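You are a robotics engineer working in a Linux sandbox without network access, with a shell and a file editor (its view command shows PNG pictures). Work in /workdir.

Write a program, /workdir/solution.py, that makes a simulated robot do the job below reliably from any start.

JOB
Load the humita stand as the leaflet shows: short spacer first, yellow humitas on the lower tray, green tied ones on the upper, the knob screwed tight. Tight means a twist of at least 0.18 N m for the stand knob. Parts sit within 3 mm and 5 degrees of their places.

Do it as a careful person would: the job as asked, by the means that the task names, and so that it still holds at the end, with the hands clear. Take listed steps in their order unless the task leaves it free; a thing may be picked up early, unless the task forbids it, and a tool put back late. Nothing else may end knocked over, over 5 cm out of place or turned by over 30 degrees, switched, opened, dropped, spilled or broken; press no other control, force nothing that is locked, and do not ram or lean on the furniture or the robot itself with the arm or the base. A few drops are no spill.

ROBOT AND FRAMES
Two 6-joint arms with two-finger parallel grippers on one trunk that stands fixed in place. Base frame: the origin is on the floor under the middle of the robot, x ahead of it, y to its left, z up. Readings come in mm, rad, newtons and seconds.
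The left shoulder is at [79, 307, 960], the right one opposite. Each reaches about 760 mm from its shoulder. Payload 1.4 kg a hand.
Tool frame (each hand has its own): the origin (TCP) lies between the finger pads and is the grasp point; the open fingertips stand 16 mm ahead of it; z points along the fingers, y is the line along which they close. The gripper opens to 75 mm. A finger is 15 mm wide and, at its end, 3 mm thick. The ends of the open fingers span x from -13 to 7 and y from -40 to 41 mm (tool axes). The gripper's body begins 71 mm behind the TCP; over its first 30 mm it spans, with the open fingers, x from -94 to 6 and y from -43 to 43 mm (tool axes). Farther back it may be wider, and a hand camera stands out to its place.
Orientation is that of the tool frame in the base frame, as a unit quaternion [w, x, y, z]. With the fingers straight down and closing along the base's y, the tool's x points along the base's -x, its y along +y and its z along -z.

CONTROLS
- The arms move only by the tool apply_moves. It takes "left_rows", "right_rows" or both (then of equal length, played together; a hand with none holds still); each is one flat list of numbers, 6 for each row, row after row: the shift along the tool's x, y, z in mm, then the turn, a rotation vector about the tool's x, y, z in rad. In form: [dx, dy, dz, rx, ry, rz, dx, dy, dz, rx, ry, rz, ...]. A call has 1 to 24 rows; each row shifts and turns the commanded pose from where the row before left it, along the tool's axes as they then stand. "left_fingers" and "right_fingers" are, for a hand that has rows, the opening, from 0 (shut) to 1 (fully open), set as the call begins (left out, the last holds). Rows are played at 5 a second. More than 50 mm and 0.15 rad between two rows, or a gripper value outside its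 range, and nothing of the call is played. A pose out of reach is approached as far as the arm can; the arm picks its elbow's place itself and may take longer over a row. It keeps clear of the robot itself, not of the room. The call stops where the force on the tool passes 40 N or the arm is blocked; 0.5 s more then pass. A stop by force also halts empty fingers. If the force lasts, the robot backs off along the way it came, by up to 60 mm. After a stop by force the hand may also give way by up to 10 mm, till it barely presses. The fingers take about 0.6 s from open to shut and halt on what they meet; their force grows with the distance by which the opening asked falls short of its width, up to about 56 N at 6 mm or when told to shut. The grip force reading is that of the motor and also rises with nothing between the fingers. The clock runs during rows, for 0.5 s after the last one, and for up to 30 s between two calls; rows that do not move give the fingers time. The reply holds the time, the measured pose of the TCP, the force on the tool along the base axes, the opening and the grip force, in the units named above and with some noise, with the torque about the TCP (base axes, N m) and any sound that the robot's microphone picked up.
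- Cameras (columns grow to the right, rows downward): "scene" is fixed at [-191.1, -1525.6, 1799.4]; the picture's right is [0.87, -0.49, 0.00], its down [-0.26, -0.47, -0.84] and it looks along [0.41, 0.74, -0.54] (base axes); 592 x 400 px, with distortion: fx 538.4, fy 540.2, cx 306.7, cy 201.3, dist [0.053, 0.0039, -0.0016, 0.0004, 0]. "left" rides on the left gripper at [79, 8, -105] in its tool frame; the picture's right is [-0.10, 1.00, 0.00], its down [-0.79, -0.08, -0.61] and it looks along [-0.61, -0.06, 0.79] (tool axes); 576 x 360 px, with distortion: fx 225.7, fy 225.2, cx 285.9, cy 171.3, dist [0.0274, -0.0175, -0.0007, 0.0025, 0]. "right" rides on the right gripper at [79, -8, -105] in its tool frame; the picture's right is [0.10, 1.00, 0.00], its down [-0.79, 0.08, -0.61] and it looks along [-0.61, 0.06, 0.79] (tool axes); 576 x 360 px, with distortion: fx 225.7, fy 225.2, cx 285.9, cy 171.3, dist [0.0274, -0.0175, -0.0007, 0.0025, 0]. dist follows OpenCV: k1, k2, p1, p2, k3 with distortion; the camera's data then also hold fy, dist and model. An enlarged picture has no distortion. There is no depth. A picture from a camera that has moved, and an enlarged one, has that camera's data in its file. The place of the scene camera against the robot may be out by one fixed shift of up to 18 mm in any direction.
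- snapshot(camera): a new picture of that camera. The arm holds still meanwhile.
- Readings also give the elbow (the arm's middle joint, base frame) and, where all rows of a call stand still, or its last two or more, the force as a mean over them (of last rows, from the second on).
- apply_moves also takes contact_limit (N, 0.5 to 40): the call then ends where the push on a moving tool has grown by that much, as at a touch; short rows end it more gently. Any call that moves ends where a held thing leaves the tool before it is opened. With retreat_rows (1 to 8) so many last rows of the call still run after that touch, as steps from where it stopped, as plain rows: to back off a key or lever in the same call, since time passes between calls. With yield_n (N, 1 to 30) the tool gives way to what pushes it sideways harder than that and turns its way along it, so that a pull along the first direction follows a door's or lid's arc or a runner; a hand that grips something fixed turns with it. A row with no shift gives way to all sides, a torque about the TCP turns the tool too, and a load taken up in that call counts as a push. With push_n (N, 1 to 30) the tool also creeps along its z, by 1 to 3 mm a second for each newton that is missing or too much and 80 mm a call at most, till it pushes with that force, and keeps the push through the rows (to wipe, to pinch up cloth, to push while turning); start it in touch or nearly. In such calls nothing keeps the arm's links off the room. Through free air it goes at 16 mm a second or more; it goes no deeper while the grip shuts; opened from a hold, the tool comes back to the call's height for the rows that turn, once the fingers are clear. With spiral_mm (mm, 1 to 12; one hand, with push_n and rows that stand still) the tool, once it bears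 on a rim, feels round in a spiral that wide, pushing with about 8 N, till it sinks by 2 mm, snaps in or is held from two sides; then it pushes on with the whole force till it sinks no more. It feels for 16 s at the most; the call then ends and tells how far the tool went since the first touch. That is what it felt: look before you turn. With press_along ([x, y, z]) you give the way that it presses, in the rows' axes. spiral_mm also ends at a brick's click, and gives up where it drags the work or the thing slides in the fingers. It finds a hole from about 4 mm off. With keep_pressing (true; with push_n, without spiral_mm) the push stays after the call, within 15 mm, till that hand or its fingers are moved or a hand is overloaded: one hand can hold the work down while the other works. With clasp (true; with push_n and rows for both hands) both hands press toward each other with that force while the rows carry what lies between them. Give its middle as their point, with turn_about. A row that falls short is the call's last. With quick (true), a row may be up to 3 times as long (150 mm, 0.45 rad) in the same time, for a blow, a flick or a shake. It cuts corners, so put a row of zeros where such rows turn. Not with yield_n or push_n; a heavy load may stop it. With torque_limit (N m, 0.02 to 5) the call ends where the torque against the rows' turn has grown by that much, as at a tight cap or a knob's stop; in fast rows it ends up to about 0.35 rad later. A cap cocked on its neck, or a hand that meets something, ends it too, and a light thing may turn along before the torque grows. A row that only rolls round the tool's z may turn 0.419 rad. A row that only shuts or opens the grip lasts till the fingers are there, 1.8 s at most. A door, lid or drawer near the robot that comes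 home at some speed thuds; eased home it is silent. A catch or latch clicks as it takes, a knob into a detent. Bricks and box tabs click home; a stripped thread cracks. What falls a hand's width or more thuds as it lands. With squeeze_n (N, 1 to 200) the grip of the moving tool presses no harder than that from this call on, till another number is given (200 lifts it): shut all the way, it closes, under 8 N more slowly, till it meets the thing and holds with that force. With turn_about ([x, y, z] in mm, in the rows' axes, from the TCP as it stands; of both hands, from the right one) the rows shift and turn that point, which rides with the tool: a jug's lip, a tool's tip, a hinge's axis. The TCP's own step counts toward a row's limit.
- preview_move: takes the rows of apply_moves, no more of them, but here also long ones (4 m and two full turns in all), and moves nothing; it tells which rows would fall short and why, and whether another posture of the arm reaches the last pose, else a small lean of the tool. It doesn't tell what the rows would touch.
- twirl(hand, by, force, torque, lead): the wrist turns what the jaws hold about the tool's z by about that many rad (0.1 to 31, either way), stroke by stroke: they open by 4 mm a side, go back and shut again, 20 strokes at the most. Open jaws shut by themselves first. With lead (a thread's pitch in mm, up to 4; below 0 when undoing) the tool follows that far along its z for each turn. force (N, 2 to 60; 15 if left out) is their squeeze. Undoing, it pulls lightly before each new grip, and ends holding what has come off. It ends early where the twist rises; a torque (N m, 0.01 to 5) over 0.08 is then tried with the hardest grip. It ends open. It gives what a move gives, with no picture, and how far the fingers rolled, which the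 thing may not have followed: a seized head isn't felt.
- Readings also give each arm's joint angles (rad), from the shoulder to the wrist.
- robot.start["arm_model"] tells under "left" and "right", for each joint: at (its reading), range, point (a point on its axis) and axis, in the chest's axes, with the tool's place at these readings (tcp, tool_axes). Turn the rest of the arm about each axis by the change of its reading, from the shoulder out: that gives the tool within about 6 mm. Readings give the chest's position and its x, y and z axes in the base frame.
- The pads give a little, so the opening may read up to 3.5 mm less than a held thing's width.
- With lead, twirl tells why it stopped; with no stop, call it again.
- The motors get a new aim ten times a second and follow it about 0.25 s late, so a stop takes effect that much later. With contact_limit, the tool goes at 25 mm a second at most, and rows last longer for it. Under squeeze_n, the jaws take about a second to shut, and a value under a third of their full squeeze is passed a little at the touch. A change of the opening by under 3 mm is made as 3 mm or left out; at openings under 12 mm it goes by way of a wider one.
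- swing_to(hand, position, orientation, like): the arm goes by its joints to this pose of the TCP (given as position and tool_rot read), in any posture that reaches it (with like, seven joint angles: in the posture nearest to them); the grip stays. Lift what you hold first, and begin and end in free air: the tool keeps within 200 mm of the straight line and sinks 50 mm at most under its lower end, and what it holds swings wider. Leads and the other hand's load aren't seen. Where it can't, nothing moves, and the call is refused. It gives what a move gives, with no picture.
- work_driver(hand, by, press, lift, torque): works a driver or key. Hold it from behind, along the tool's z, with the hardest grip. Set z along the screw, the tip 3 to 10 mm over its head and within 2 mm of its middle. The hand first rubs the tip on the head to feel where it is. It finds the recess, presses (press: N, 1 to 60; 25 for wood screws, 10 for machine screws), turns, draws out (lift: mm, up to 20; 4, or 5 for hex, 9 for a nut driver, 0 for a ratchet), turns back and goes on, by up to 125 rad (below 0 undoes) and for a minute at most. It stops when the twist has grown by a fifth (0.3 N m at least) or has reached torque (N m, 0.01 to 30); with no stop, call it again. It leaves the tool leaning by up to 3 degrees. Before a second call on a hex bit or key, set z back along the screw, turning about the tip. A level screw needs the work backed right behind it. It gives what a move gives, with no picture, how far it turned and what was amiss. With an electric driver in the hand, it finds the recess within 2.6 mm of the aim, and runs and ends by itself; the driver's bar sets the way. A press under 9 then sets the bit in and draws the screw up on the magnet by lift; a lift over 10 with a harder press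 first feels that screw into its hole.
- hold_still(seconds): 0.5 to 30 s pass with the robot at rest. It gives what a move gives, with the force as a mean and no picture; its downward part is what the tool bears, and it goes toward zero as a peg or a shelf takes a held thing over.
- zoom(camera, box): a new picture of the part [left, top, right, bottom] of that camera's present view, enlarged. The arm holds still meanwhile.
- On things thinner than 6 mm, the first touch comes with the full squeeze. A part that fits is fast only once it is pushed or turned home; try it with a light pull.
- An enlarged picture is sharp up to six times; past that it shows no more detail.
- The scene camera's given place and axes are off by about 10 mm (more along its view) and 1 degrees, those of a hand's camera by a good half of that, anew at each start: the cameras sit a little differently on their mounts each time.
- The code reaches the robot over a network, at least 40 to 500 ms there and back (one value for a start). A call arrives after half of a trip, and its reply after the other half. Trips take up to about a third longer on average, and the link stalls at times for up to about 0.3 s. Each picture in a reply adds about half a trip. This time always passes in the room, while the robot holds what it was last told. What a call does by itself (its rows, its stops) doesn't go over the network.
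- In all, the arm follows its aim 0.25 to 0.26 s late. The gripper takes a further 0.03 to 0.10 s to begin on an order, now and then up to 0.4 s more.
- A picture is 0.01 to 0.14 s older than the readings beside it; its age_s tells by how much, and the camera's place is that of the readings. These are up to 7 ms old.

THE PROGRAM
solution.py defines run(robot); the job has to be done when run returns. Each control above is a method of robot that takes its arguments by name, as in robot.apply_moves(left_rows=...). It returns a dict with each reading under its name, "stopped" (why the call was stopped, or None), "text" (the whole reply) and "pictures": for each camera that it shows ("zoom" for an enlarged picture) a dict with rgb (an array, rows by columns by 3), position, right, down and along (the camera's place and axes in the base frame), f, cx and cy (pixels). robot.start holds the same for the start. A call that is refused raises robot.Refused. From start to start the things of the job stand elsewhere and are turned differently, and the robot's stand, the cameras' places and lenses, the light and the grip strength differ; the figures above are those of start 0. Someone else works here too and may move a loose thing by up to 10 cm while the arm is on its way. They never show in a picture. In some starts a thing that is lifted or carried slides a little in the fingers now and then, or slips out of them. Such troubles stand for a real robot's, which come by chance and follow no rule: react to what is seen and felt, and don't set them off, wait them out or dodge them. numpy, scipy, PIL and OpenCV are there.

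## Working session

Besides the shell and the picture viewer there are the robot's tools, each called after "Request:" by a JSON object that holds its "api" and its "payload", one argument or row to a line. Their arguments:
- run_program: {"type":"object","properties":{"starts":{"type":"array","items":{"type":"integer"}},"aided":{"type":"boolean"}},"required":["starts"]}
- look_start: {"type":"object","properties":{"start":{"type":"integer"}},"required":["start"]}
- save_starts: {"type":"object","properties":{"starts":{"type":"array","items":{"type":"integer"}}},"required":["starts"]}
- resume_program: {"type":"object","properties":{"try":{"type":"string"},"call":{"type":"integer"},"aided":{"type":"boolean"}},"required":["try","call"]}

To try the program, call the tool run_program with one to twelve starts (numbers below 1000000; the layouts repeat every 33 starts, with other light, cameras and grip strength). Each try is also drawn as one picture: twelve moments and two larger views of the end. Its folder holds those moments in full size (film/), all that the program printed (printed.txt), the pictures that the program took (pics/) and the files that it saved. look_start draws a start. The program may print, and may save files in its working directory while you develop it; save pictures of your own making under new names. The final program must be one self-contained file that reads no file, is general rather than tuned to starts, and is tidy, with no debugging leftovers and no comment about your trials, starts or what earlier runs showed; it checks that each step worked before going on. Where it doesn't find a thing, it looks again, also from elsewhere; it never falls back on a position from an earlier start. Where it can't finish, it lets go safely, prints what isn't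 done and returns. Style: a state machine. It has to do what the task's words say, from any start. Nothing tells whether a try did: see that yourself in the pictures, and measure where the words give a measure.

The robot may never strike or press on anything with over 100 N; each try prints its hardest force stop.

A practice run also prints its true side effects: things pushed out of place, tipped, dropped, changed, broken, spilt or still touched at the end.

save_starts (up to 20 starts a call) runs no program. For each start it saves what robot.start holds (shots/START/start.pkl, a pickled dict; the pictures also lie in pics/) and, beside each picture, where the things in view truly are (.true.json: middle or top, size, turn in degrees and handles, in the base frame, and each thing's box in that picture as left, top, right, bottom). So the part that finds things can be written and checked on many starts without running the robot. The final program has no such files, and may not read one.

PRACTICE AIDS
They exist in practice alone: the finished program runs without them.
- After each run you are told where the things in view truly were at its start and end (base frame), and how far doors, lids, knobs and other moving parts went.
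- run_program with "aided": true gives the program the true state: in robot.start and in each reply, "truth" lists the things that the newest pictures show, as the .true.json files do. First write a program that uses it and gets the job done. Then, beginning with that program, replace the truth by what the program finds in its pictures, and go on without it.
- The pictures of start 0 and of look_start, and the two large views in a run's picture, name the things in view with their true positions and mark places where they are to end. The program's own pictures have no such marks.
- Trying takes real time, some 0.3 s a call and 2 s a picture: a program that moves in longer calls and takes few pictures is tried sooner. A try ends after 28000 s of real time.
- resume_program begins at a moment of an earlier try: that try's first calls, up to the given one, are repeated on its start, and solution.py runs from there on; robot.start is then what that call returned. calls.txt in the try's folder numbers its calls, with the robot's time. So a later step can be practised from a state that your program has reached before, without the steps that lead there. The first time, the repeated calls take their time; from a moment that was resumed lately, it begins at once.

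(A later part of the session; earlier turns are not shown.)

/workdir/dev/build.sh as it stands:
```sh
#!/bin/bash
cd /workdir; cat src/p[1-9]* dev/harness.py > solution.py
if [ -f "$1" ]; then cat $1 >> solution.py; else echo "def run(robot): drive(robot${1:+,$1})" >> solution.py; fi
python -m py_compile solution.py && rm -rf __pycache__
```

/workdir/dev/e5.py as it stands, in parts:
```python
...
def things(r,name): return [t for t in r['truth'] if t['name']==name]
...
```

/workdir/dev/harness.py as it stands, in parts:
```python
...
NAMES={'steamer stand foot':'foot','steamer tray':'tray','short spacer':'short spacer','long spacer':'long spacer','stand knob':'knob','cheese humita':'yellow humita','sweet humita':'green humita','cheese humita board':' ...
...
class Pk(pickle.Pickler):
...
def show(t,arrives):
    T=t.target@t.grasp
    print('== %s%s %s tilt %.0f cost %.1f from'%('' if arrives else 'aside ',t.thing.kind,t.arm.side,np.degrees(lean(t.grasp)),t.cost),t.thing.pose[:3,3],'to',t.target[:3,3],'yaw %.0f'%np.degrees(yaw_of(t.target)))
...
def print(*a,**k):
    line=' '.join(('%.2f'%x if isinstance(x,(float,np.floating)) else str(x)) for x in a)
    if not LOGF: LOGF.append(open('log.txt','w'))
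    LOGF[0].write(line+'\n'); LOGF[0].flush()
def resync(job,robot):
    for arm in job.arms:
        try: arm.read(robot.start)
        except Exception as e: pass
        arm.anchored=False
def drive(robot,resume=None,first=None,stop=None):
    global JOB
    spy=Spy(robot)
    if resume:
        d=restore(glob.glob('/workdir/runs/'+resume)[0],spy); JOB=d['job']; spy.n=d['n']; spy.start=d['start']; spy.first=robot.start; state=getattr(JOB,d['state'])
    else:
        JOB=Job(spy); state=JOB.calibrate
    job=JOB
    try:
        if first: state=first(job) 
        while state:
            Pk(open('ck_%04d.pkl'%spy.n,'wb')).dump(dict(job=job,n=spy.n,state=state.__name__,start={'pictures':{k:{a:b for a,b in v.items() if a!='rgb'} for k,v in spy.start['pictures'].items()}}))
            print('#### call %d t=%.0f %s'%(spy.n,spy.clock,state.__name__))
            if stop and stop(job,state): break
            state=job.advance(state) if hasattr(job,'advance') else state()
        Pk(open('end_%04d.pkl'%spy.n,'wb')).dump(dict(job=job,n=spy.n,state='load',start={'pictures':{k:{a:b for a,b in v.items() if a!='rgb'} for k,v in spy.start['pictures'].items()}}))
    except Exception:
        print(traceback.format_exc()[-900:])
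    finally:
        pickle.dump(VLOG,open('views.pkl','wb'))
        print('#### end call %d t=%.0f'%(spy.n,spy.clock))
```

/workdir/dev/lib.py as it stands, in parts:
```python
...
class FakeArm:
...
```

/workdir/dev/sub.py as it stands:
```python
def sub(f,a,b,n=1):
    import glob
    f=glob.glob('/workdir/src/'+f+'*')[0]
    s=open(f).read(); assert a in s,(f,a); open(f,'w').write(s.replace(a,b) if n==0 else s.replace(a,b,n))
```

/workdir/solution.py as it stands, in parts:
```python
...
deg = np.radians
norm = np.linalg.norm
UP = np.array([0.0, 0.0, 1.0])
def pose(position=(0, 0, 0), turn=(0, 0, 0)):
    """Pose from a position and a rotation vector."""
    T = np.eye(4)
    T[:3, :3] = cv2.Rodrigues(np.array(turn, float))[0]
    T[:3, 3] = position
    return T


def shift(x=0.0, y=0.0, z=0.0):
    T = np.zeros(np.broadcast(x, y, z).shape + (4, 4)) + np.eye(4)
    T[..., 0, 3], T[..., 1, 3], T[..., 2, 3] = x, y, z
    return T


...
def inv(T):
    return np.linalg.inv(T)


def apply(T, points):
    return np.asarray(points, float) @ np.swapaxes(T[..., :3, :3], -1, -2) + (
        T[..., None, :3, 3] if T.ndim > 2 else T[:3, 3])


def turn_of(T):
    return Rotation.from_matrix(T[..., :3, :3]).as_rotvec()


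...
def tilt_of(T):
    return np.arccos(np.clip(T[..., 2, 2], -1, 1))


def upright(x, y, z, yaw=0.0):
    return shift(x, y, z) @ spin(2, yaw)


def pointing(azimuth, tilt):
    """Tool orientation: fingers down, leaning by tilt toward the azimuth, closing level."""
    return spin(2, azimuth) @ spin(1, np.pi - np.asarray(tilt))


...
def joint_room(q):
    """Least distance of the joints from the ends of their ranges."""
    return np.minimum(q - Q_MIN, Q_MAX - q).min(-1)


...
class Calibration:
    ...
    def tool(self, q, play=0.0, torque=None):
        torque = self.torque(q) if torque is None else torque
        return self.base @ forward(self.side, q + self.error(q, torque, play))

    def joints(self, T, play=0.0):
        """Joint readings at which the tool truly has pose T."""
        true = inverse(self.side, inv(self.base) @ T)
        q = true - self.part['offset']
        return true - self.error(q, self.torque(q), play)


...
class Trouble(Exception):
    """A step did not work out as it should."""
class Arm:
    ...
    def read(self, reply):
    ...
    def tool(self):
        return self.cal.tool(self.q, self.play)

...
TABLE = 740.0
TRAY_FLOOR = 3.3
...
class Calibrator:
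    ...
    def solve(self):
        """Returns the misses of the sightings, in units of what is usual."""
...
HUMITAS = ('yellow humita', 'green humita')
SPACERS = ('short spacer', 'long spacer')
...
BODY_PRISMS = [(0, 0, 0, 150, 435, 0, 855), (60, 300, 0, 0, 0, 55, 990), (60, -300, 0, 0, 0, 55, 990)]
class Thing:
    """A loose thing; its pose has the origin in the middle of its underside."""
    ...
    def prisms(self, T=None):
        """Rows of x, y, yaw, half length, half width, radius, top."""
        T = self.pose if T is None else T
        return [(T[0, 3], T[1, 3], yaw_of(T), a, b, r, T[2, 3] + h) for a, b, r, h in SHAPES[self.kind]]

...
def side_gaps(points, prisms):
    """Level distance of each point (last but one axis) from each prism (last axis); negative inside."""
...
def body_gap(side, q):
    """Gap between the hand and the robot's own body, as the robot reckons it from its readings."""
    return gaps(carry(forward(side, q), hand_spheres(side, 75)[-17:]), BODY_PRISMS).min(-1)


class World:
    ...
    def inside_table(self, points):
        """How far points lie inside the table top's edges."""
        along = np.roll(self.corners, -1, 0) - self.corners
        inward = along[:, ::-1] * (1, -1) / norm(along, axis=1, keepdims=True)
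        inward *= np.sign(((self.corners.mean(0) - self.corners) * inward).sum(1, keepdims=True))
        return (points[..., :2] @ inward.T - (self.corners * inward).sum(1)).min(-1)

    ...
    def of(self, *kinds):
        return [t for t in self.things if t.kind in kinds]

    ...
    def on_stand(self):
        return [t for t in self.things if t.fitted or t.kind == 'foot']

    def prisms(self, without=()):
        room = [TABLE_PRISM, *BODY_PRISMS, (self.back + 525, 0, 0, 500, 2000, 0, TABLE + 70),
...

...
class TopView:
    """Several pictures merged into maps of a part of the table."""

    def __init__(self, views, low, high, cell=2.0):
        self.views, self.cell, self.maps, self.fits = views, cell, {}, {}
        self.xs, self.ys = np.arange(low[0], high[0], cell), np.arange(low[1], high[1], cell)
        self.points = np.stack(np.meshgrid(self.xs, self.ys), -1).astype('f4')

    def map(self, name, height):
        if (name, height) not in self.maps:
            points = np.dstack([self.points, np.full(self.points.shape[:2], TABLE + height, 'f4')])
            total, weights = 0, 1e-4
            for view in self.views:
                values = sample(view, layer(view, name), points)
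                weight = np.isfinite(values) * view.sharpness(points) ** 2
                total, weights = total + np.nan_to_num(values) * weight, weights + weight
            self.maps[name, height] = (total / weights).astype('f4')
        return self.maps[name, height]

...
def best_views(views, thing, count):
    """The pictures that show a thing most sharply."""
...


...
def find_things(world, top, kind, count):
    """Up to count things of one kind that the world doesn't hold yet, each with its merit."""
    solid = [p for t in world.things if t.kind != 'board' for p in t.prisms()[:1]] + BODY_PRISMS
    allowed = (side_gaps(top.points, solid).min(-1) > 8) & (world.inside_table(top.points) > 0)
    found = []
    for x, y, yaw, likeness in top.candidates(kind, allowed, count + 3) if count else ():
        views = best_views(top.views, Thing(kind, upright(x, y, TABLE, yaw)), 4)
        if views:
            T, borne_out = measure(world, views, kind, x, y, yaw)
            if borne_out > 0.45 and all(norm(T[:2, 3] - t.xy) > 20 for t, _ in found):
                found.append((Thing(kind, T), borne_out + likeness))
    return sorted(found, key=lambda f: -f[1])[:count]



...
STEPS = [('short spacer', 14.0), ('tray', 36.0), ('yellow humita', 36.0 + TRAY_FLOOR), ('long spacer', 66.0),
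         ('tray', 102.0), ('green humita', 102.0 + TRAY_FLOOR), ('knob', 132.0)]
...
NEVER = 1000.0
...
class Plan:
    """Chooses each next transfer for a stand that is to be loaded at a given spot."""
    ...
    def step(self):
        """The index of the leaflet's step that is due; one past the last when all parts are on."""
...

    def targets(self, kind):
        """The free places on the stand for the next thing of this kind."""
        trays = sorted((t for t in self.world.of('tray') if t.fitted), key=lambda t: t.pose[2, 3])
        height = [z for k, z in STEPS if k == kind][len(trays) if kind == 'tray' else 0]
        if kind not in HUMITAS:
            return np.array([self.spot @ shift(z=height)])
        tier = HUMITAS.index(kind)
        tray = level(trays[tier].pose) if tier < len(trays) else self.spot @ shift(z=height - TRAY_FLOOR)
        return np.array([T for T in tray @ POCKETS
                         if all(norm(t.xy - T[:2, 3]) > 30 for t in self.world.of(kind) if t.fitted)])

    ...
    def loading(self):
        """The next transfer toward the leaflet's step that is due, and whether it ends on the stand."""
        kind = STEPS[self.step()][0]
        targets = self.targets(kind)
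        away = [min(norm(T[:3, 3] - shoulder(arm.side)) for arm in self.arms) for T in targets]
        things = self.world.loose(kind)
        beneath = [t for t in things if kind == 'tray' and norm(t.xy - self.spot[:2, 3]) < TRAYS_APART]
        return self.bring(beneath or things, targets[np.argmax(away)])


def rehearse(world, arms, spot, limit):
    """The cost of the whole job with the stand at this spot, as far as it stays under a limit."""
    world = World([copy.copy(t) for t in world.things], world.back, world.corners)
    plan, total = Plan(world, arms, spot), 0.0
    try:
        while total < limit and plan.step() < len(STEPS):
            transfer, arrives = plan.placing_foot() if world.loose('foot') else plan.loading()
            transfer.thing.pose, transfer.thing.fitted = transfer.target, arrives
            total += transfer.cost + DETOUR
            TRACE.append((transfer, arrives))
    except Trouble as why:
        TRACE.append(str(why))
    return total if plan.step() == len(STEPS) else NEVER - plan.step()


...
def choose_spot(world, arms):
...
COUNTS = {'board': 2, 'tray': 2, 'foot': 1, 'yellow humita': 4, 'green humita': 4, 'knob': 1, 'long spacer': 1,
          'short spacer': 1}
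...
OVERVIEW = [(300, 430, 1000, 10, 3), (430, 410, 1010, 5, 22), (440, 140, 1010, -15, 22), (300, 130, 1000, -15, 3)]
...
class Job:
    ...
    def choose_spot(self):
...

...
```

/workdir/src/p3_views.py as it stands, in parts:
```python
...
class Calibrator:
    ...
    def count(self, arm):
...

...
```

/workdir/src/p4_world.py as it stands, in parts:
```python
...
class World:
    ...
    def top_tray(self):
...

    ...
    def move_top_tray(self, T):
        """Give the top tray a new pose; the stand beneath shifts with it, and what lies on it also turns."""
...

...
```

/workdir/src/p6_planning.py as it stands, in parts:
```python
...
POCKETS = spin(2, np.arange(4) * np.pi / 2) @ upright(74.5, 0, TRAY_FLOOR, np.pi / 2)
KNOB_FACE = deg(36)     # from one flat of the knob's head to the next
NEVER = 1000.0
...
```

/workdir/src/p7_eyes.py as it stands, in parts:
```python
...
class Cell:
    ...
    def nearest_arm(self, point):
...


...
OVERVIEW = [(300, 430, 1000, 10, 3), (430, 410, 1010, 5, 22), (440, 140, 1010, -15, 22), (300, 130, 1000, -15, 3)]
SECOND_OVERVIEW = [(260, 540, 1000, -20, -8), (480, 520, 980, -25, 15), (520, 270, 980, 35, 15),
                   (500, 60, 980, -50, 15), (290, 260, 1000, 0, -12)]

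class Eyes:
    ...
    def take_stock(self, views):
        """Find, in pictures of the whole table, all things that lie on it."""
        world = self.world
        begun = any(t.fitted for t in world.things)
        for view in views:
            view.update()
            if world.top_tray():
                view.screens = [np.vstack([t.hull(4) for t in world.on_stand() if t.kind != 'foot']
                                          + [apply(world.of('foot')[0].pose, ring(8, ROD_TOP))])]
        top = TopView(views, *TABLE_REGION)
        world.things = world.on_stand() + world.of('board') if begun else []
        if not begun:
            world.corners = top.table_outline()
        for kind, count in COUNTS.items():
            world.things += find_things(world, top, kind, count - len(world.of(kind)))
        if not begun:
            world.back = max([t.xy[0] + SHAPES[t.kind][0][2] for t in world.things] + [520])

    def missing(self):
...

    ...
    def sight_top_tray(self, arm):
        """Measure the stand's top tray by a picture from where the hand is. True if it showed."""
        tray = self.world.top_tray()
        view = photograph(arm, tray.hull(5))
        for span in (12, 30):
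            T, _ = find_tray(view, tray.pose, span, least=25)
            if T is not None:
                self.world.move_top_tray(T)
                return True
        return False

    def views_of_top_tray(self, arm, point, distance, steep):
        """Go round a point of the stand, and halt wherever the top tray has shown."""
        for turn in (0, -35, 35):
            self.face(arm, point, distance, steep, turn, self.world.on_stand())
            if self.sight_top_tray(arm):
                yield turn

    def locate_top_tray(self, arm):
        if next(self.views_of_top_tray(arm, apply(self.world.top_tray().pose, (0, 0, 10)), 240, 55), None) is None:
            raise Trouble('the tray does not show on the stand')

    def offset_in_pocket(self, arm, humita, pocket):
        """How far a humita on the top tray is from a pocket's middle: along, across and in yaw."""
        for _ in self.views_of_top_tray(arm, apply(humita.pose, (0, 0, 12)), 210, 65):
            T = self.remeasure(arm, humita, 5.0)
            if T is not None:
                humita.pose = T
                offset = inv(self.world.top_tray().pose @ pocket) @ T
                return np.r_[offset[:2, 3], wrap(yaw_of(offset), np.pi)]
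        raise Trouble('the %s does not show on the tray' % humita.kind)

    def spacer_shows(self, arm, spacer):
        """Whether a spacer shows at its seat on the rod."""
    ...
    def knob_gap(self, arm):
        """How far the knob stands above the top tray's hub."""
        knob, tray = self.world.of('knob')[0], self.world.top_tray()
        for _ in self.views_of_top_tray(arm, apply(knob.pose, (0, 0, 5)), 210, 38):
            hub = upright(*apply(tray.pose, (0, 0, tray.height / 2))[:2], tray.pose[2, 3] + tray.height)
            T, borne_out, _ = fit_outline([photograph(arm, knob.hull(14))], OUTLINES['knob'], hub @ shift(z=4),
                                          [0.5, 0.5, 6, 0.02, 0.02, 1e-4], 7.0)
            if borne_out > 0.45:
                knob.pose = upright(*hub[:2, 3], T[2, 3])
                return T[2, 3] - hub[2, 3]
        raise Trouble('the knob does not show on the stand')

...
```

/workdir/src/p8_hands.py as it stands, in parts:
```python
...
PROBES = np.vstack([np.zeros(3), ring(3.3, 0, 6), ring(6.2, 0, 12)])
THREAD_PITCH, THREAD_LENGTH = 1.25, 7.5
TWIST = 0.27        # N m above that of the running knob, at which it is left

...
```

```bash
        self.cell.travel(arm, self.world.raised(arm, T, T[2, 3] + height), wait=2)
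        self.eyes.inspect(arm)

    def set_down(self, arm, target):
        """Lower the held thing to a target just beneath it, and let go."""
        thing = arm.held
        grip, centre = GRIPS[thing.kind], apply(inv(thing.grasp), (0, 0, 5))
        T = shift(z=4 if thing.kind in HUMITAS else 1.2) @ target @ thing.grasp
        arm.glide(shift(z=6) @ T, 50, wait=1)
        arm.settle(shift(z=6) @ T, level=1.0, height=3, point=centre)
        arm.glide(T, 30, wait=1)
        arm.settle(T, level=1.2, height=1.2, point=centre, tries=3)
        if thing.kind == 'tray':
            arm.weight = 0.0
            arm.glide(shift(z=-1.5) @ arm.tool, 20, wait=1)
        at = arm.tool @ inv(thing.grasp)
        self.let_go(arm, upright(*at[:2, 3], target[2, 3], yaw_of(at)), thing.height - grip.corner + 14)

    def put(self, arm, target):
        """Put the held thing down on the table."""
        self.carry(arm, target, 30)
        self.set_down(arm, target)

    def lay(self, arm, pocket):
        """Lay the held humita in a pocket of the top tray."""
        tray, (along, across, yaw) = self.world.top_tray(), -0.7 * arm.held.drift
        self.carry(arm, tray.pose @ pocket, 36)
        self.eyes.sight_top_tray(arm)
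        self.set_down(arm, tray.pose @ pocket @ upright(along, across, 0, yaw))

    def sink(self, arm, seat, z, slack):
        """Lower the held part along the rod to a height, pressing lightly if need be. True if it got there."""
        for force in (0.0, 2.0):
            arm.push = -force * UP
            arm.glide(shift(z=z - seat[2, 3]) @ seat @ arm.held.grasp, 25, wait=1)
            arm.push = np.zeros(3)
            if (arm.tool @ inv(arm.held.grasp))[2, 3] < z + slack:
                return True
        return False

    def find_tip(self, arm, seat):
        """Lower the held part over the rod's tip, feeling round for it. Returns the seat as it was felt."""
        thing = arm.held
        depth, slack = (8.5, 5.0) if thing.kind == 'knob' else (12.0, 6.0)
        self.carry(arm, over_rod(seat), 6)
        for probe in shift(*PROBES.T) @ seat:
            above = over_rod(probe) @ thing.grasp
            arm.glide(above, 30, wait=1)
            arm.settle(above, level=0.7, height=3, turn=deg(0.7), point=inv(thing.grasp)[:3, 3])
            if self.sink(arm, probe, TABLE + ROD_TOP - depth, slack):
                return probe
            arm.glide(above, 30)
        raise Trouble('the %s does not go over the rod' % thing.kind)

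    def wiggle(self, arm, seat, z, force):
        """Press the held part down while pushing it to and fro across the rod and turning it a little."""
        commands = []
        for azimuth, yaw in zip(deg([0, 180, 60, 240, 120, 300, 0]), deg([1, 2, 3, -1, -2, -3, 0]) * force):
            q = arm.cal.joints(shift(z=z - seat[2, 3]) @ seat @ spin(2, yaw) @ arm.held.grasp)
            arm.push = force * np.array([np.cos(azimuth), np.sin(azimuth), -1]) * (yaw != 0)
            commands += [q + arm.sag(q)] * 2
        arm.send(commands, 1)

    def thread(self, arm, seat):
        """Lower the held spacer or tray down the rod."""
        thing = arm.held
        felt = self.find_tip(arm, seat)
        end = release_pose(thing.kind, shift(z=1.5) @ seat, thing.grasp)[2, 3]
        for z in [z for z in TABLE + np.array([118, 95, 70]) if z > end + 6] + [end]:
            forces = [1.5, 2.5, 3.5]
            while not self.sink(arm, felt, z, 5.0):
                if not forces:
                    arm.glide(over_rod(felt) @ thing.grasp, 25)
                    raise Trouble('the %s sticks on the rod' % thing.kind)
                self.wiggle(arm, felt, z, forces.pop(0))
            felt = shift(*(arm.tool @ inv(thing.grasp) - felt)[:2, 3] / 2) @ felt
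        self.let_go(arm, seat, TABLE + ROD_TOP + 25 - arm.tool[2, 3])

    def roll(self, arm, centre, grasp, start, end, speed=200, wait=0, **options):
        """Swing the hand round the knob's axis, at the height that the knob has got to."""
        height = max(0, THREAD_LENGTH - THREAD_PITCH * self.turned / (2 * np.pi))
        yaws = np.linspace(start, end, int(abs(end - start) / deg(4)) + 2)[1:]
        why = arm.follow(arm.through(centre @ shift(z=height) @ spin(2, yaws) @ grasp), speed, wait, **options)
        return why

    def start_knob(self, arm, seat):
        """Set the held knob on the stud, and give it a first turn."""
        grasp = arm.held.grasp
        seat = upright(*seat[:3, 3])
        first, last = widest_turn(self.world, arm, seat @ shift(z=THREAD_LENGTH), grasp)
        if first == last:
            first = last = yaw_of(self.world.plan_target)
        last = max(last, first - 4 * KNOB_FACE)
        felt = upright(*self.find_tip(arm, seat @ spin(2, first))[:3, 3])
        arm.push, self.turned = -2.0 * UP, 0.0
        self.roll(arm, felt, arm.held.grasp, first, last, 150)
        arm.push, self.turned = np.zeros(3), first - last
        arm.glide(arm.tool, wait=1)
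        self.let_go(arm, seat @ shift(z=THREAD_LENGTH), 35)

    def screw(self, arm, centre, grasp, first, stroke):
        """Turn the knob clockwise, stroke by stroke, till it is tight."""
        wide = openings('knob')[0]
        start = centre @ shift(z=THREAD_LENGTH) @ spin(2, first) @ grasp
        self.cell.travel(arm, self.world.raised(arm, start, start[2, 3] + 30), wait=1, opening=wide)
        free, seated, careful, yaw = [0.1], None, False, first
        while self.turned < 9.5 * 2 * np.pi:
            self.roll(arm, centre, grasp, yaw, first, 250 if yaw != first else 50, wait=2)
            arm.rest(2, opening=0, squeeze_n=32)
            if abs(arm.width - GRIPS['knob'].width) > 4:
                raise Trouble('the knob is not between the fingers')
            yaw = first
            while yaw > first - stroke + 0.01:
                careful = careful or self.turned > 4.4 * 2 * np.pi
                step = deg(4) if seated else deg(12) if careful else stroke
                step = min(step, yaw - first + stroke)
                arm.push = -2.0 * UP * (self.turned < 3 * np.pi)
                stopped = self.roll(arm, centre, grasp, yaw, yaw - step, 100 if careful else 200, wait=2 * careful,
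                                    **({} if careful else {'torque_limit': 0.2}))
                arm.push = np.zeros(3)
                if stopped:
                    careful, step = True, wrap(yaw - yaw_of(arm.tool @ inv(grasp)))
                yaw, self.turned = yaw - step, self.turned + step
                twist = arm.moment[2] - np.median(free)
                if seated and (twist > TWIST or self.turned > seated + deg(70) and twist > 0.7 * TWIST):
                    self.roll(arm, centre, grasp, yaw, yaw + deg(2.5), 100, wait=1)
                    arm.rest(2, opening=wide)
                    self.rise(arm, 35)
                    return
                if twist > 0.08:
                    seated = seated or self.turned
                elif not seated:
                    free.append(arm.moment[2])
                elif twist < 0.04:
                    seated = None
            if seated:
                self.roll(arm, centre, grasp, yaw, yaw + deg(1.5), 100)
            arm.rest(2, opening=wide)
        self.turned = 0.0
        raise Trouble('the knob does not get tight')

    def withdraw(self, arm):
        """Get the hand free: what it holds goes back to where it was taken from."""
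        arm.push = np.zeros(3)
        if arm.held and arm.held.kind == 'foot':
            self.leave_foot(arm)
        elif arm.held:
            self.put(arm, level(arm.held.pose))
        else:
            arm.rest(2, opening=min(75, max(arm.opening, arm.width + 12)))
            self.rise(arm, 50)
E
cat > src/p9_job.py <<'E'


# ---------------------------------------------------------------- the job

MOST_TROUBLES = 14
MOST_ADJUSTMENTS = 3


class Job:
    """The state machine: each state is a method that returns the next one, or None at the end."""

    def __init__(self, robot):
        self.robot, self.cell = robot, Cell(robot)
        self.world, self.arms = self.cell.world, self.cell.arms
        self.eyes = Eyes(self.cell)
        self.hands = Hands(self.cell, self.eyes)
        self.plan = None
        self.transfer, self.arrives = None, False       # the transfer under way; whether it ends on the stand
        self.pocket = None                              # its target in the top tray's frame, for a humita
        self.calibrated = self.tight = self.done = False
        self.troubles = self.slides = 0

    def advance(self, state):
        try:
            return state()
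        except (Trouble, self.robot.Refused) as why:
            print('Trouble:', why)
            self.troubles += 1
            return None if state == self.finish else self.recover if self.troubles <= MOST_TROUBLES else self.finish

    def calibrate(self):
        if not self.cell.active:
            self.cell.spread_arms()
        self.calibrated = self.eyes.calibrate()
        if not self.calibrated:
            raise Trouble('the pictures of the trays do not tell how the arms stand')
        return self.survey

    def survey(self):
        self.eyes.survey()
        if any(t.fitted for t in self.world.things):
            return self.choose
        if self.eyes.missing():
            raise Trouble('cannot find: ' + ', '.join(self.eyes.missing()))
        self.plan = Plan(self.world, self.arms, choose_spot(self.world, self.arms))
        return self.choose

    def choose(self):
        if self.world.loose('foot'):
            self.transfer, self.arrives = self.plan.placing_foot()
            return self.fetch
        self.plan.spot = self.world.of('foot')[0].pose
        if self.plan.step() == len(STEPS):
            return self.review if self.tight else self.tighten
        self.transfer, self.arrives = self.plan.loading()
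        return self.aim if self.arrives else self.fetch

    def aim(self):
        """Refer the target to the stand as the arm that is to bring the thing sees it."""
        _, arm, thing, _, target = self.transfer
        if thing.kind in HUMITAS:
            self.pocket = inv(level(self.world.top_tray().pose)) @ target
        else:
            self.eyes.locate_rod(arm)
            self.transfer = self.transfer._replace(target=self.world.of('foot')[0].pose @ inv(self.plan.spot) @ target)
        return self.fetch

    def fetch(self):
        _, arm, thing, grasp, _ = self.transfer
        self.hands.take(arm, thing, grasp)
        if thing.kind != 'foot':
            self.hands.lift(arm)
        return self.deliver

    def deliver(self):
        _, arm, thing, _, target = self.transfer
        if not self.arrives:
            self.hands.put(arm, target)
        elif thing.kind == 'foot':
            self.hands.slide(arm, target)
        elif thing.kind in HUMITAS:
            self.hands.lay(arm, self.pocket)
        elif thing.kind == 'knob':
            self.hands.start_knob(arm, target)
        else:
            self.hands.thread(arm, target)
        return self.check

    def check(self):
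        """See whether the thing has ended where it was to go."""
        _, arm, thing, _, target = self.transfer
        if not self.arrives:
            self.eyes.locate(arm, thing)
        elif thing.kind == 'foot':
            self.eyes.locate(arm, thing)
            self.eyes.locate_rod(arm, whole_turn=True)
            self.slides += 1
            askew = abs(wrap(yaw_of(thing.pose) - yaw_of(target), np.pi / 2))
            thing.fitted = norm(thing.xy - target[:2, 3]) < 8 * self.slides and askew < deg(10) * self.slides
        elif thing.kind in HUMITAS:
            self.check_humita(arm, thing, self.pocket)
        elif thing.kind in SPACERS:
            thing.fitted = self.eyes.spacer_shows(arm, thing)
        elif thing.kind == 'knob':
            thing.fitted = self.eyes.knob_gap(arm) < THREAD_LENGTH + 4
        else:
            thing.fitted = True
            self.eyes.locate_top_tray(arm)
            thing.fitted = abs(thing.pose[2, 3] - target[2, 3]) < 6
        if self.arrives and not thing.fitted and thing.kind not in HUMITAS + ('foot',):
            raise Trouble('the %s is not on its seat' % thing.kind)
        return self.choose

    def check_humita(self, arm, humita, pocket):
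        """A humita that is not well within the tolerance stays loose, and will be laid again."""
        offset = self.eyes.offset_in_pocket(arm, humita, pocket)
        share = max(norm(offset[:2]) / 3.0, abs(offset[2]) / deg(5))
        humita.layings += 1
        humita.fitted = share < min(0.62 + 0.1 * humita.layings, 0.97) or humita.layings > 5 and share < 2
        humita.drift = np.clip(humita.drift + offset, *np.outer((-1, 1), (3, 3, deg(4))))

    def tighten(self):
        tray = self.world.top_tray()
        arm, *strokes = knob_strokes(self.world, self.arms, upright(*tray.xy, TABLE + STEPS[-1][1]))
        self.eyes.knob_gap(arm)
        self.hands.screw(arm, upright(*self.world.of('knob')[0].xy, TABLE + STEPS[-1][1]), *strokes)
        if self.eyes.knob_gap(arm) > 3:
            raise Trouble('the knob is tight but not down')
        self.tight = True
        return self.review

    def review(self):
        """See whether the green humitas have kept their places."""
        for humita in self.world.of('green humita'):
            pockets = self.world.top_tray().pose @ POCKETS
            pocket = POCKETS[norm(pockets[:, :2, 3] - humita.xy, axis=1).argmin()]
            offset = self.eyes.offset_in_pocket(self.cell.nearest_arm(humita.pose[:3, 3]), humita, pocket)
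            if (norm(offset[:2]) > 2.8 or abs(offset[2]) > deg(4.7)) and humita.layings <= 5:
                humita.fitted, humita.drift = False, np.zeros(3)
                return self.choose
        self.done = True
        return self.finish

    def recover(self):
        """Get the hand free, and look at everything anew."""
        if self.cell.active:
            self.hands.withdraw(self.cell.active)
        return self.survey if self.calibrated else self.calibrate

    def finish(self):
        if not self.done:
            left = [kind for kind, _ in STEPS[self.plan.step() if self.plan else 0:]]
            print('Not done:', ', '.join(left + ['tightening the knob'] * (not self.tight)) or 'the last look')
            if self.cell.active:
                self.hands.withdraw(self.cell.active)
        self.cell.park()
        return None


def run(robot):
    job = Job(robot)
    state = job.calibrate
    while state:
        state = job.advance(state)
E
python - <<'E'
import sys; sys.path.insert(0,'/workdir/dev')
from sub import sub
sub('p3','''    def solve(self):''','''    def count(self, arm):
        return sum(view.arm is arm for view, *_ in self.sightings)

    def solve(self):''')
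sub('p4','''        self.drift = np.zeros(3)        # how far from its aim it ended when it was last put down
''','''        self.layings = 0        # how often it has been laid in a pocket
        self.drift = np.zeros(3)        # how far from the pocket's middle it has ended, in sum
''')
sub('p5','''    """Up to count things of one kind that the world doesn't hold yet, each with its merit."""''','''    """Up to count things of one kind that the world doesn't hold yet."""''')
sub('p5','''    return sorted(found, key=lambda f: -f[1])[:count]''','''    return [thing for thing, _ in sorted(found, key=lambda f: -f[1])[:count]]''')
sub('p8','''        grasp = arm.held.grasp
        seat = upright(*seat[:3, 3])
        first, last = widest_turn(self.world, arm, seat @ shift(z=THREAD_LENGTH), grasp)
        if first == last:
            first = last = yaw_of(self.world.plan_target)
        last = max(last, first - 4 * KNOB_FACE)
        felt = upright(*self.find_tip(arm, seat @ spin(2, first))[:3, 3])
        arm.push, self.turned = -2.0 * UP, 0.0
        self.roll(arm, felt, arm.held.grasp, first, last, 150)
''','''        first, last = widest_turn(self.world, arm, over_rod(seat), arm.held.grasp)
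        last = max(last, first - 4 * KNOB_FACE)
        felt = self.find_tip(arm, seat @ spin(2, first)) @ spin(2, -first)
        arm.push, self.turned = -2.0 * UP, 0.0
        self.roll(arm, felt, arm.held.grasp, first, last, 150)
''')
sub('p6','''              key=len, default=[0])''','''              key=len, default=[len(yaws) // 2])''')
sub('p8','''        why = arm.follow(arm.through(centre @ shift(z=height) @ spin(2, yaws) @ grasp), speed, wait, **options)
        return why
''','''        return arm.follow(arm.through(centre @ shift(z=height) @ spin(2, yaws) @ grasp), speed, wait, **options)
''')
E
cat dev/plan.py
```

```text
exec(open('/workdir/dev/lib.py').read())
sys.path.insert(0,'/workdir/dev')
import geo
NAMES={'steamer stand foot':'foot','steamer tray':'tray','short spacer':'short spacer','long spacer':'long spacer','stand knob':'knob','cheese humita':'yellow humita','sweet humita':'green humita','cheese humita board':'board','sweet humita board':'board'}
def world_of(s):
    W=World()
    for t in geo.truth(s):
        W.things.append(Thing(NAMES[t['name']],upright(*t['centre'][:2],max(740,t['centre'][2]-t['size'][2]/2),deg(t['yaw']))))
    for t in W.things:
        t.pose[2,3]=W.support(t.kind,t.pose)[0]
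    W.back=max(t.xy[0]+SHAPES[t.kind][0][2] for t in W.things)
    B=np.mean([b.xy for b in W.of('board')],0)
    W.corners=np.array([(B[0]-92,B[1]-640),(B[0]+650,B[1]-640),(B[0]+650,B[1]+640),(B[0]-92,B[1]+640)])
    return W
arms=[FakeArm('right',None),FakeArm('left',None)]
def short(tr):
    if isinstance(tr,str): return '!'+tr
    t,f=tr
    return f"{'' if f else '~'}{t.thing.kind[:2]}{t.arm.side[0].upper()}{np.degrees(lean(t.grasp)):.0f}:{t.cost:.1f}"
if __name__=='__main__':
  for s in map(int,sys.argv[2:]):
    W=world_of(s)
    for k,spot in enumerate(itertools.islice(stand_spots(W,arms),int(sys.argv[1]))):
        TRACE=[]; t0=time.time(); c=rehearse(W,arms,spot,130)
        print(s,spot[:2,3],'r %.0f'%min(norm(spot[:2,3]-shoulder(a.side)[:2]) for a in arms),'cost %.0f'%c,'n',len(TRACE),'%.1fs'%(time.time()-t0),' '.join(map(short,TRACE)),flush=True)
```

```bash
cd /workdir && python - <<'E'
import sys; sys.path.insert(0,'/workdir/dev')
from sub import sub
sub('p5','''    """Several pictures merged into maps of a part of the table."""

    def __init__(self, views, low, high, cell=2.0):
        self.views, self.cell, self.maps, self.fits = views, cell, {}, {}''','''    """Several pictures merged into maps of a part of the table, or of a tray's floor."""

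    def __init__(self, views, low, high, cell=2.0, floor=TABLE):
        self.views, self.cell, self.floor, self.maps, self.fits = views, cell, floor, {}, {}''')
sub('p5','''np.full(self.points.shape[:2], TABLE + height, 'f4')''','''np.full(self.points.shape[:2], self.floor + height, 'f4')''')
sub('p5','''    solid = [p for t in world.things if t.kind != 'board' for p in t.prisms()[:1]] + BODY_PRISMS
    allowed = (side_gaps(top.points, solid).min(-1) > 8) & (world.inside_table(top.points) > 0)
''','''    solid = [t.prisms()[0] for t in world.things if t.kind != 'board' and t.pose[2, 3] > top.floor - 3]
    allowed = side_gaps(top.points, solid + BODY_PRISMS).min(-1) > 8
    if top.floor == TABLE:
        allowed &= world.inside_table(top.points) > 0
    else:
        allowed &= norm(top.points - world.top_tray().xy, axis=-1) < 112
''')
sub('p5','''        views = best_views(top.views, Thing(kind, upright(x, y, TABLE, yaw)), 4)
        if views:
            T, borne_out = measure(world, views, kind, upright(x, y, TABLE, yaw))''','''        guess = upright(x, y, top.floor, yaw)
        views = best_views(top.views, Thing(kind, guess), 4)
        if views:
            T, borne_out = measure(world, views, kind, guess)''')
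sub('p7','''        world.things = world.on_stand() + world.of('board') if begun else []
''','''        world.things = [t for t in world.things if begun and (t.fitted or t.kind == 'board')]
''')
sub('p7','''        """Measure the stand's top tray by a picture from where the hand is. True if it showed."""''','''        """Measure the stand's top tray from where the hand is. Returns the picture if the tray showed in it."""''')
sub('p7','''                self.world.move_top_tray(T)
                return True
        return False
''','''                self.world.move_top_tray(T)
                return view
        return None
''')
sub('p7','''        """Go round a point of the stand, and halt wherever the top tray has shown."""''','''        """Pictures that show the top tray, taken one by one on the way round a point of the stand."""''')
sub('p7','''            if self.sight_top_tray(arm):
                yield turn
''','''            view = self.sight_top_tray(arm)
            if view:
                yield view
''')
sub('p7','''    def offset_in_pocket(self''','''    def search_top_tray(self):
        """Look on the stand's top tray for things that are not on the table."""
        world, tray = self.world, self.world.top_tray()
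        middle = apply(tray.pose, TRAY_FLOOR * UP)
        views = list(self.views_of_top_tray(self.cell.nearest_arm(middle), middle, 260, 65))
        top = TopView(views, tray.xy - 150, tray.xy + 150, floor=tray.pose[2, 3] + TRAY_FLOOR)
        for kind in HUMITAS + ('knob',) if views else ():
            world.things += find_things(world, top, kind, COUNTS[kind] - len(world.of(kind)))

    def is_seated(self, arm, thing):
        """Whether a spacer, a tray or the knob shows on the rod at the pose that it is thought to have."""
        if thing.kind in SPACERS:
            return self.spacer_shows(arm, thing)
        if thing.kind == 'knob':
            return self.knob_gap(arm) < THREAD_LENGTH + 4
        height = thing.pose[2, 3]
        seen = any(self.views_of_top_tray(arm, apply(thing.pose, (0, 0, 10)), 240, 55))
        return seen and abs(thing.pose[2, 3] - height) < 6

    def offset_in_pocket(self''')
sub('p7','''    def locate_top_tray(self, arm):
        if next(self.views_of_top_tray(arm, apply(self.world.top_tray().pose, (0, 0, 10)), 240, 55), None) is None:
            raise Trouble('the tray does not show on the stand')

''','')
sub('p7','''        """How far the knob stands above the top tray's hub."""''','''        """How far the knob stands above the top tray's hub; endless if it does not show there."""''')
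sub('p7','''        raise Trouble('the knob does not show on the stand')''','''        return np.inf''')
sub('p8','''THREAD_PITCH, THREAD_LENGTH = 1.25, 7.5
''','')
sub('p6','''KNOB_FACE = ''','''THREAD_PITCH, THREAD_LENGTH = 1.25, 7.5
KNOB_FACE = ''')
sub('p9','''        elif thing.kind in SPACERS:
            thing.fitted = self.eyes.spacer_shows(arm, thing)
        elif thing.kind == 'knob':
            thing.fitted = self.eyes.knob_gap(arm) < THREAD_LENGTH + 4
        else:
            thing.fitted = True
            self.eyes.locate_top_tray(arm)
            thing.fitted = abs(thing.pose[2, 3] - target[2, 3]) < 6
        if self.arrives and not thing.fitted and thing.kind not in HUMITAS + ('foot',):
            raise Trouble('the %s is not on its seat' % thing.kind)
        return self.choose
''','''        elif not self.check_seat(arm, thing):
            raise Trouble('the %s is not on its seat' % thing.kind)
        return self.choose

    def check_seat(self, arm, part):
        """A part counts as fitted only if it shows on the rod."""
        part.fitted = True
        try:
            seated = self.eyes.is_seated(arm, part)
        finally:
            part.fitted = False
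        part.fitted = seated
        return seated
''')
sub('p9','''        if any(t.fitted for t in self.world.things):
            return self.choose
        if self.eyes.missing():
            raise Trouble('cannot find: ' + ', '.join(self.eyes.missing()))
        self.plan = Plan(self.world, self.arms, choose_spot(self.world, self.arms))
        return self.choose
''','''        missing = self.eyes.missing()
        if any(t.fitted for t in self.world.things):
            return self.search_stand if missing else self.choose
        if missing:
            raise Trouble('cannot find: ' + ', '.join(missing))
        self.plan = Plan(self.world, self.arms, choose_spot(self.world, self.arms))
        return self.choose

    def search_stand(self):
        """What is not on the table may have come to rest on the stand."""
        kind = self.plan.due()
        if kind in self.eyes.missing() and kind not in HUMITAS:
            part = Thing(kind, self.plan.targets(kind)[0])
            self.world.things.append(part)
            if not self.check_seat(self.cell.nearest_arm(part.pose[:3, 3]), part):
                self.world.things.remove(part)
        if self.eyes.missing() and self.world.top_tray():
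            self.eyes.search_top_tray()
        return self.choose
''')
sub('p9','''        if self.plan.step() == len(STEPS):
            return''','''        if not self.plan.due():
            return''')
sub('p9','''        self.eyes.knob_gap(arm)
        self.hands.screw''','''        knob, = self.world.of('knob')
        if not self.check_seat(arm, knob):
            raise Trouble('the knob is not on the rod')
        self.hands.screw''')
sub('p9','''upright(*self.world.of('knob')[0].xy, TABLE''','''upright(*knob.xy, TABLE''')
sub('p6','''    def targets(self, kind):''','''    def due(self):
        """The kind of part that is to go on next, or None."""
        return STEPS[self.step()][0] if self.step() < len(STEPS) else None

    def targets(self, kind):''')
sub('p6','''        kind = STEPS[self.step()][0]
''','''        kind = self.due()
''')
sub('p6','''total < limit and plan.step() < len(STEPS):''','''total < limit and plan.due():''')
sub('p6','''    return total if plan.step() == len(STEPS) else NEVER - plan.step()''','''    return NEVER - plan.step() if plan.due() else total''')
s=open('/workdir/dev/harness.py').read()
s=s.replace("TRACE=[]\n","")
s=s.replace("def resync(job,robot):",'''def D(a): return np.degrees(a)
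def tline(*keys):
    return ' | '.join('%s %s %g %s'%(t['name'].split()[0][:3]+t['name'].split()[-1][:2],','.join('%g'%c for c in t['centre']),t['yaw'],t.get('tilt') or '') for t in JOB.robot.truth or [] if NAMES.get(t['name']) in keys)
def around(cls,name):
    def deco(f):
        old=getattr(cls,name)
        def new(*a,**k): return f(lambda:old(*a,**k),*a,**k)
        new.__name__=name; setattr(cls,name,new)
    return deco
def dpose(A,B):
    if B is None: return 'NONE'
    X=inv(A)@B; return '%s %s'%(X[:3,3],D(turn_of(X)))
@around(Job,'fetch')
def _(go,s): show(s.transfer,s.arrives); return go()
@around(Job,'survey')
def _(go,s):
    try: return go()
    finally: print('  things',' '.join('%s%s(%.0f,%.0f)'%(t.kind[:2],'*'*t.fitted,*t.xy) for t in s.world.things),'missing',s.eyes.missing(),'spot',s.plan and s.plan.spot[:2,3])
@around(Eyes,'calibrate')
def _(go,s):
    r=go(); c=s.calibrator; print('  cal',r,[c.count(a) for a in s.cell.arms],c.sightings and float(np.median(np.abs(c.solve())))); return r
LAST={}
_measure=measure
def measure(*a,**k):
    r=_measure(*a,**k); LAST['bo']=r[1]; return r
_fit=fit_outline
def fit_outline(*a,**k):
    r=_fit(*a,**k); LAST['fit']=r[1:]; return r
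_ft=find_tray
def find_tray(*a,**k):
    r=_ft(*a,**k); LAST['n']=r[1]; return r
_me=match_edges
def match_edges(views,T,*a,**k):
    r=_me(views,T,*a,**k); print('  edges',JOB.robot.n,dpose(T,r[0]),float(r[1])); return r
@around(Eyes,'remeasure')
def _(go,s,arm,t,*a):
    r=go(); print('  meas',arm.robot.n,dpose(t.pose,r),LAST['n'] if t.kind=='tray' else float(LAST['bo'])); return r
@around(Eyes,'inspect')
def _(go,s,arm):
    g=arm.held.grasp; LAST.clear(); go(); print('  inhand',arm.robot.n,dpose(inv(g),inv(arm.held.grasp)) if arm.held.grasp is not g else 'NONE',LAST.get('n',''),np.array(LAST.get('fit',[]))*100,'w',arm.width,'tilt',[t.get('tilt') for t in arm.robot.truth or [] if NAMES.get(t['name'])==arm.held.kind and t.get('tilt')])
@around(Eyes,'sight_top_tray')
def _(go,s,arm):
    t=s.world.top_tray(); T=t.pose; r=go(); print('  tray',arm.robot.n,dpose(T,t.pose if r else None),LAST['n'],'z %.1f tilt %.1f'%(t.pose[2,3]-TABLE,D(tilt_of(t.pose)))); return r
@around(Eyes,'offset_in_pocket')
def _(go,s,arm,h,p):
    r=go(); print('  POCKET',r[:2],float(D(r[2]))); return r
@around(Eyes,'knob_gap')
def _(go,s,arm):
    r=go(); print('  knob gap',float(r),LAST.get('fit'),tline('knob','tray','foot')); return r
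@around(Arm,'settle')
def _(go,s,T,**k):
    r=go()
    if not r: print('  unsettled',s.robot.n,apply(s.tool,k.get('point',(0,0,0)))-apply(T,k.get('point',(0,0,0))),D(turn_of(s.tool@inv(T))),'q',np.round(s.q,2).tolist(),'lag',s.lag*1000)
    return r
@around(Arm,'send')
def _(go,s,c,*a,**k):
    r=go()
    if r and 'torque' not in r: print('  send stop',s.robot.n,r[:50],'q',np.round(s.q,2).tolist(),'c',np.round(np.reshape(c,(-1,6))[-1:],2).tolist())
    return r
@around(Hands,'take')
def _(go,s,arm,t,g):
    go(); print('  gripped',arm.robot.n,arm.width,arm.reply[arm.side+'_finger_force'],dpose(inv(g),inv(t.grasp)))
@around(Hands,'sink')
def _(go,s,arm,seat,z,slack):
    r=go(); now=arm.tool@inv(arm.held.grasp); print('  sink',arm.robot.n,r,round(z-TABLE),now[:3,3]-(*seat[:2,3],z),D(turn_of(now@inv(seat)))); return r
@around(Hands,'roll')
def _(go,s,arm,centre,grasp,a,b,*x,**k):
    r=go()
    if b<a and (a-b>deg(13) or arm.moment[2]>0.15 or r): print('  roll',arm.robot.n,'%.2f'%(s.turned/6.283),round(D(a-b)),(arm.tool@inv(grasp)-centre)[:3,3],'Mz',float(arm.moment[2]),'w',arm.width,r or '')
    return r
def resync(job,robot):''')
s=s.replace("def drive(robot,resume=None,first=None,stop=None):\n    global JOB\n","def drive(robot,resume=None,first=None,stop=None):\n    global JOB\n    t0=time.time()\n")
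s=s.replace("            print('#### call %d t=%.0f %s'%(spy.n,spy.clock,state.__name__))\n","            if state.__name__ not in('aim','fetch','deliver','check'): print('#### call %d t=%.0f %s'%(spy.n,spy.clock,state.__name__))\n")
s=s.replace("            Pk(open('ck_%04d.pkl'%spy.n,'wb'))","            if state.__name__ not in('aim','fetch','check'): Pk(open('ck_%04d.pkl'%spy.n,'wb'))")
s=s.replace("state='load'","state='choose'")
s=s.replace("print('#### end call %d t=%.0f'%(spy.n,spy.clock))","print('#### end call %d t=%.0f real %.0f done %s troubles %d'%(spy.n,spy.clock,time.time()-t0,job.done,job.troubles))")
open('/workdir/dev/harness.py','w').write(s)
E
python - <<'E'
exec(open('/workdir/dev/lib.py').read())
a=FakeArm('left',None)
for p in OVERVIEW+SECOND_OVERVIEW:
    T=shift(*p[:3])@pointing(deg(p[3]),deg(p[4])); q=a.cal.joints(T); print(p,q,joint_room(q),body_gap('left',q))
E
dev/build.sh && python -m pyflakes solution.py 2>/dev/null | head
```

```text
(300, 430, 1000, 10, 3) [0.46 0.12 1.61 1.36 0.01 0.29] 0.12942524072611916 164.36076
(430, 410, 1010, 5, 22) [0.3  0.26 1.41 1.09 0.08 0.2 ] 0.3984394660525423 211.67531
(440, 140, 1010, -15, 22) [-0.41  0.37  1.27  1.12 -0.05 -0.13] 0.36785321413327177 230.10208
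(300, 130, 1000, -15, 3) [-0.58  0.2   1.52  1.37 -0.02 -0.32] 0.1153524732451241 175.27223
(260, 540, 1000, -20, -8) [ 0.69  0.29  1.45  1.48 -0.12  1.04] 0.012271619794256283 236.7005
(480, 520, 980, -25, 15) [0.48 0.97 0.36 1.65 0.21 0.9 ] -0.19259757991115867 326.2209
(520, 270, 980, 35, 15) [-0.07  0.78  0.73  1.43 -0.16 -0.66] 0.05876879567985682 306.8824
(500, 60, 980, -50, 15) [-0.5   1.6  -0.89  2.18  0.09  0.36] -1.4398566431324686 242.58493
(290, 260, 1000, 0, -12) [-0.13  0.2   1.58  1.57  0.03 -0.13] -0.07775064219041261 167.79077
```

```bash
cd /workdir && python - <<'E'
import sys; sys.path.insert(0,'/workdir/dev')
from sub import sub
sub('p7','''[(260, 540, 1000, -20, -8), (480, 520, 980, -25, 15), (520, 270, 980, 35, 15),
                   (500, 60, 980, -50, 15), (290, 260, 1000, 0, -12)]''','''[(260, 520, 975, -20, 0), (470, 500, 975, -20, 28), (510, 270, 975, 35, 28),
                   (480, 80, 975, -50, 30), (260, 260, 965, 0, -5)]''')
exec(open('/workdir/dev/lib.py').read())
a=FakeArm('left',None)
for p in SECOND_OVERVIEW:
    T=shift(*p[:3])@pointing(deg(p[3]),deg(p[4])); q=a.cal.joints(T); print(p,q,joint_room(q),body_gap('left',q))
E
dev/build.sh
```

```text
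(260, 520, 975, -20, 0) [0.7  0.17 1.66 1.31 0.   1.05] 0.17875609469241005 211.72623
(470, 500, 975, -20, 28) [0.52 0.54 1.17 1.1  0.37 0.81] 0.38852370193246344 274.53635
(510, 270, 975, 35, 28) [-0.12  0.48  1.26  1.02 -0.32 -0.67] 0.4654569136690938 279.0607
(480, 80, 975, -50, 30) [-0.44  0.5   1.25  0.91  0.21  0.38] 0.583351152662976 283.59494
(260, 260, 965, 0, -5) [-0.15 -0.01  1.92  1.32  0.01 -0.15] 0.1659579243731586 105.88167
```

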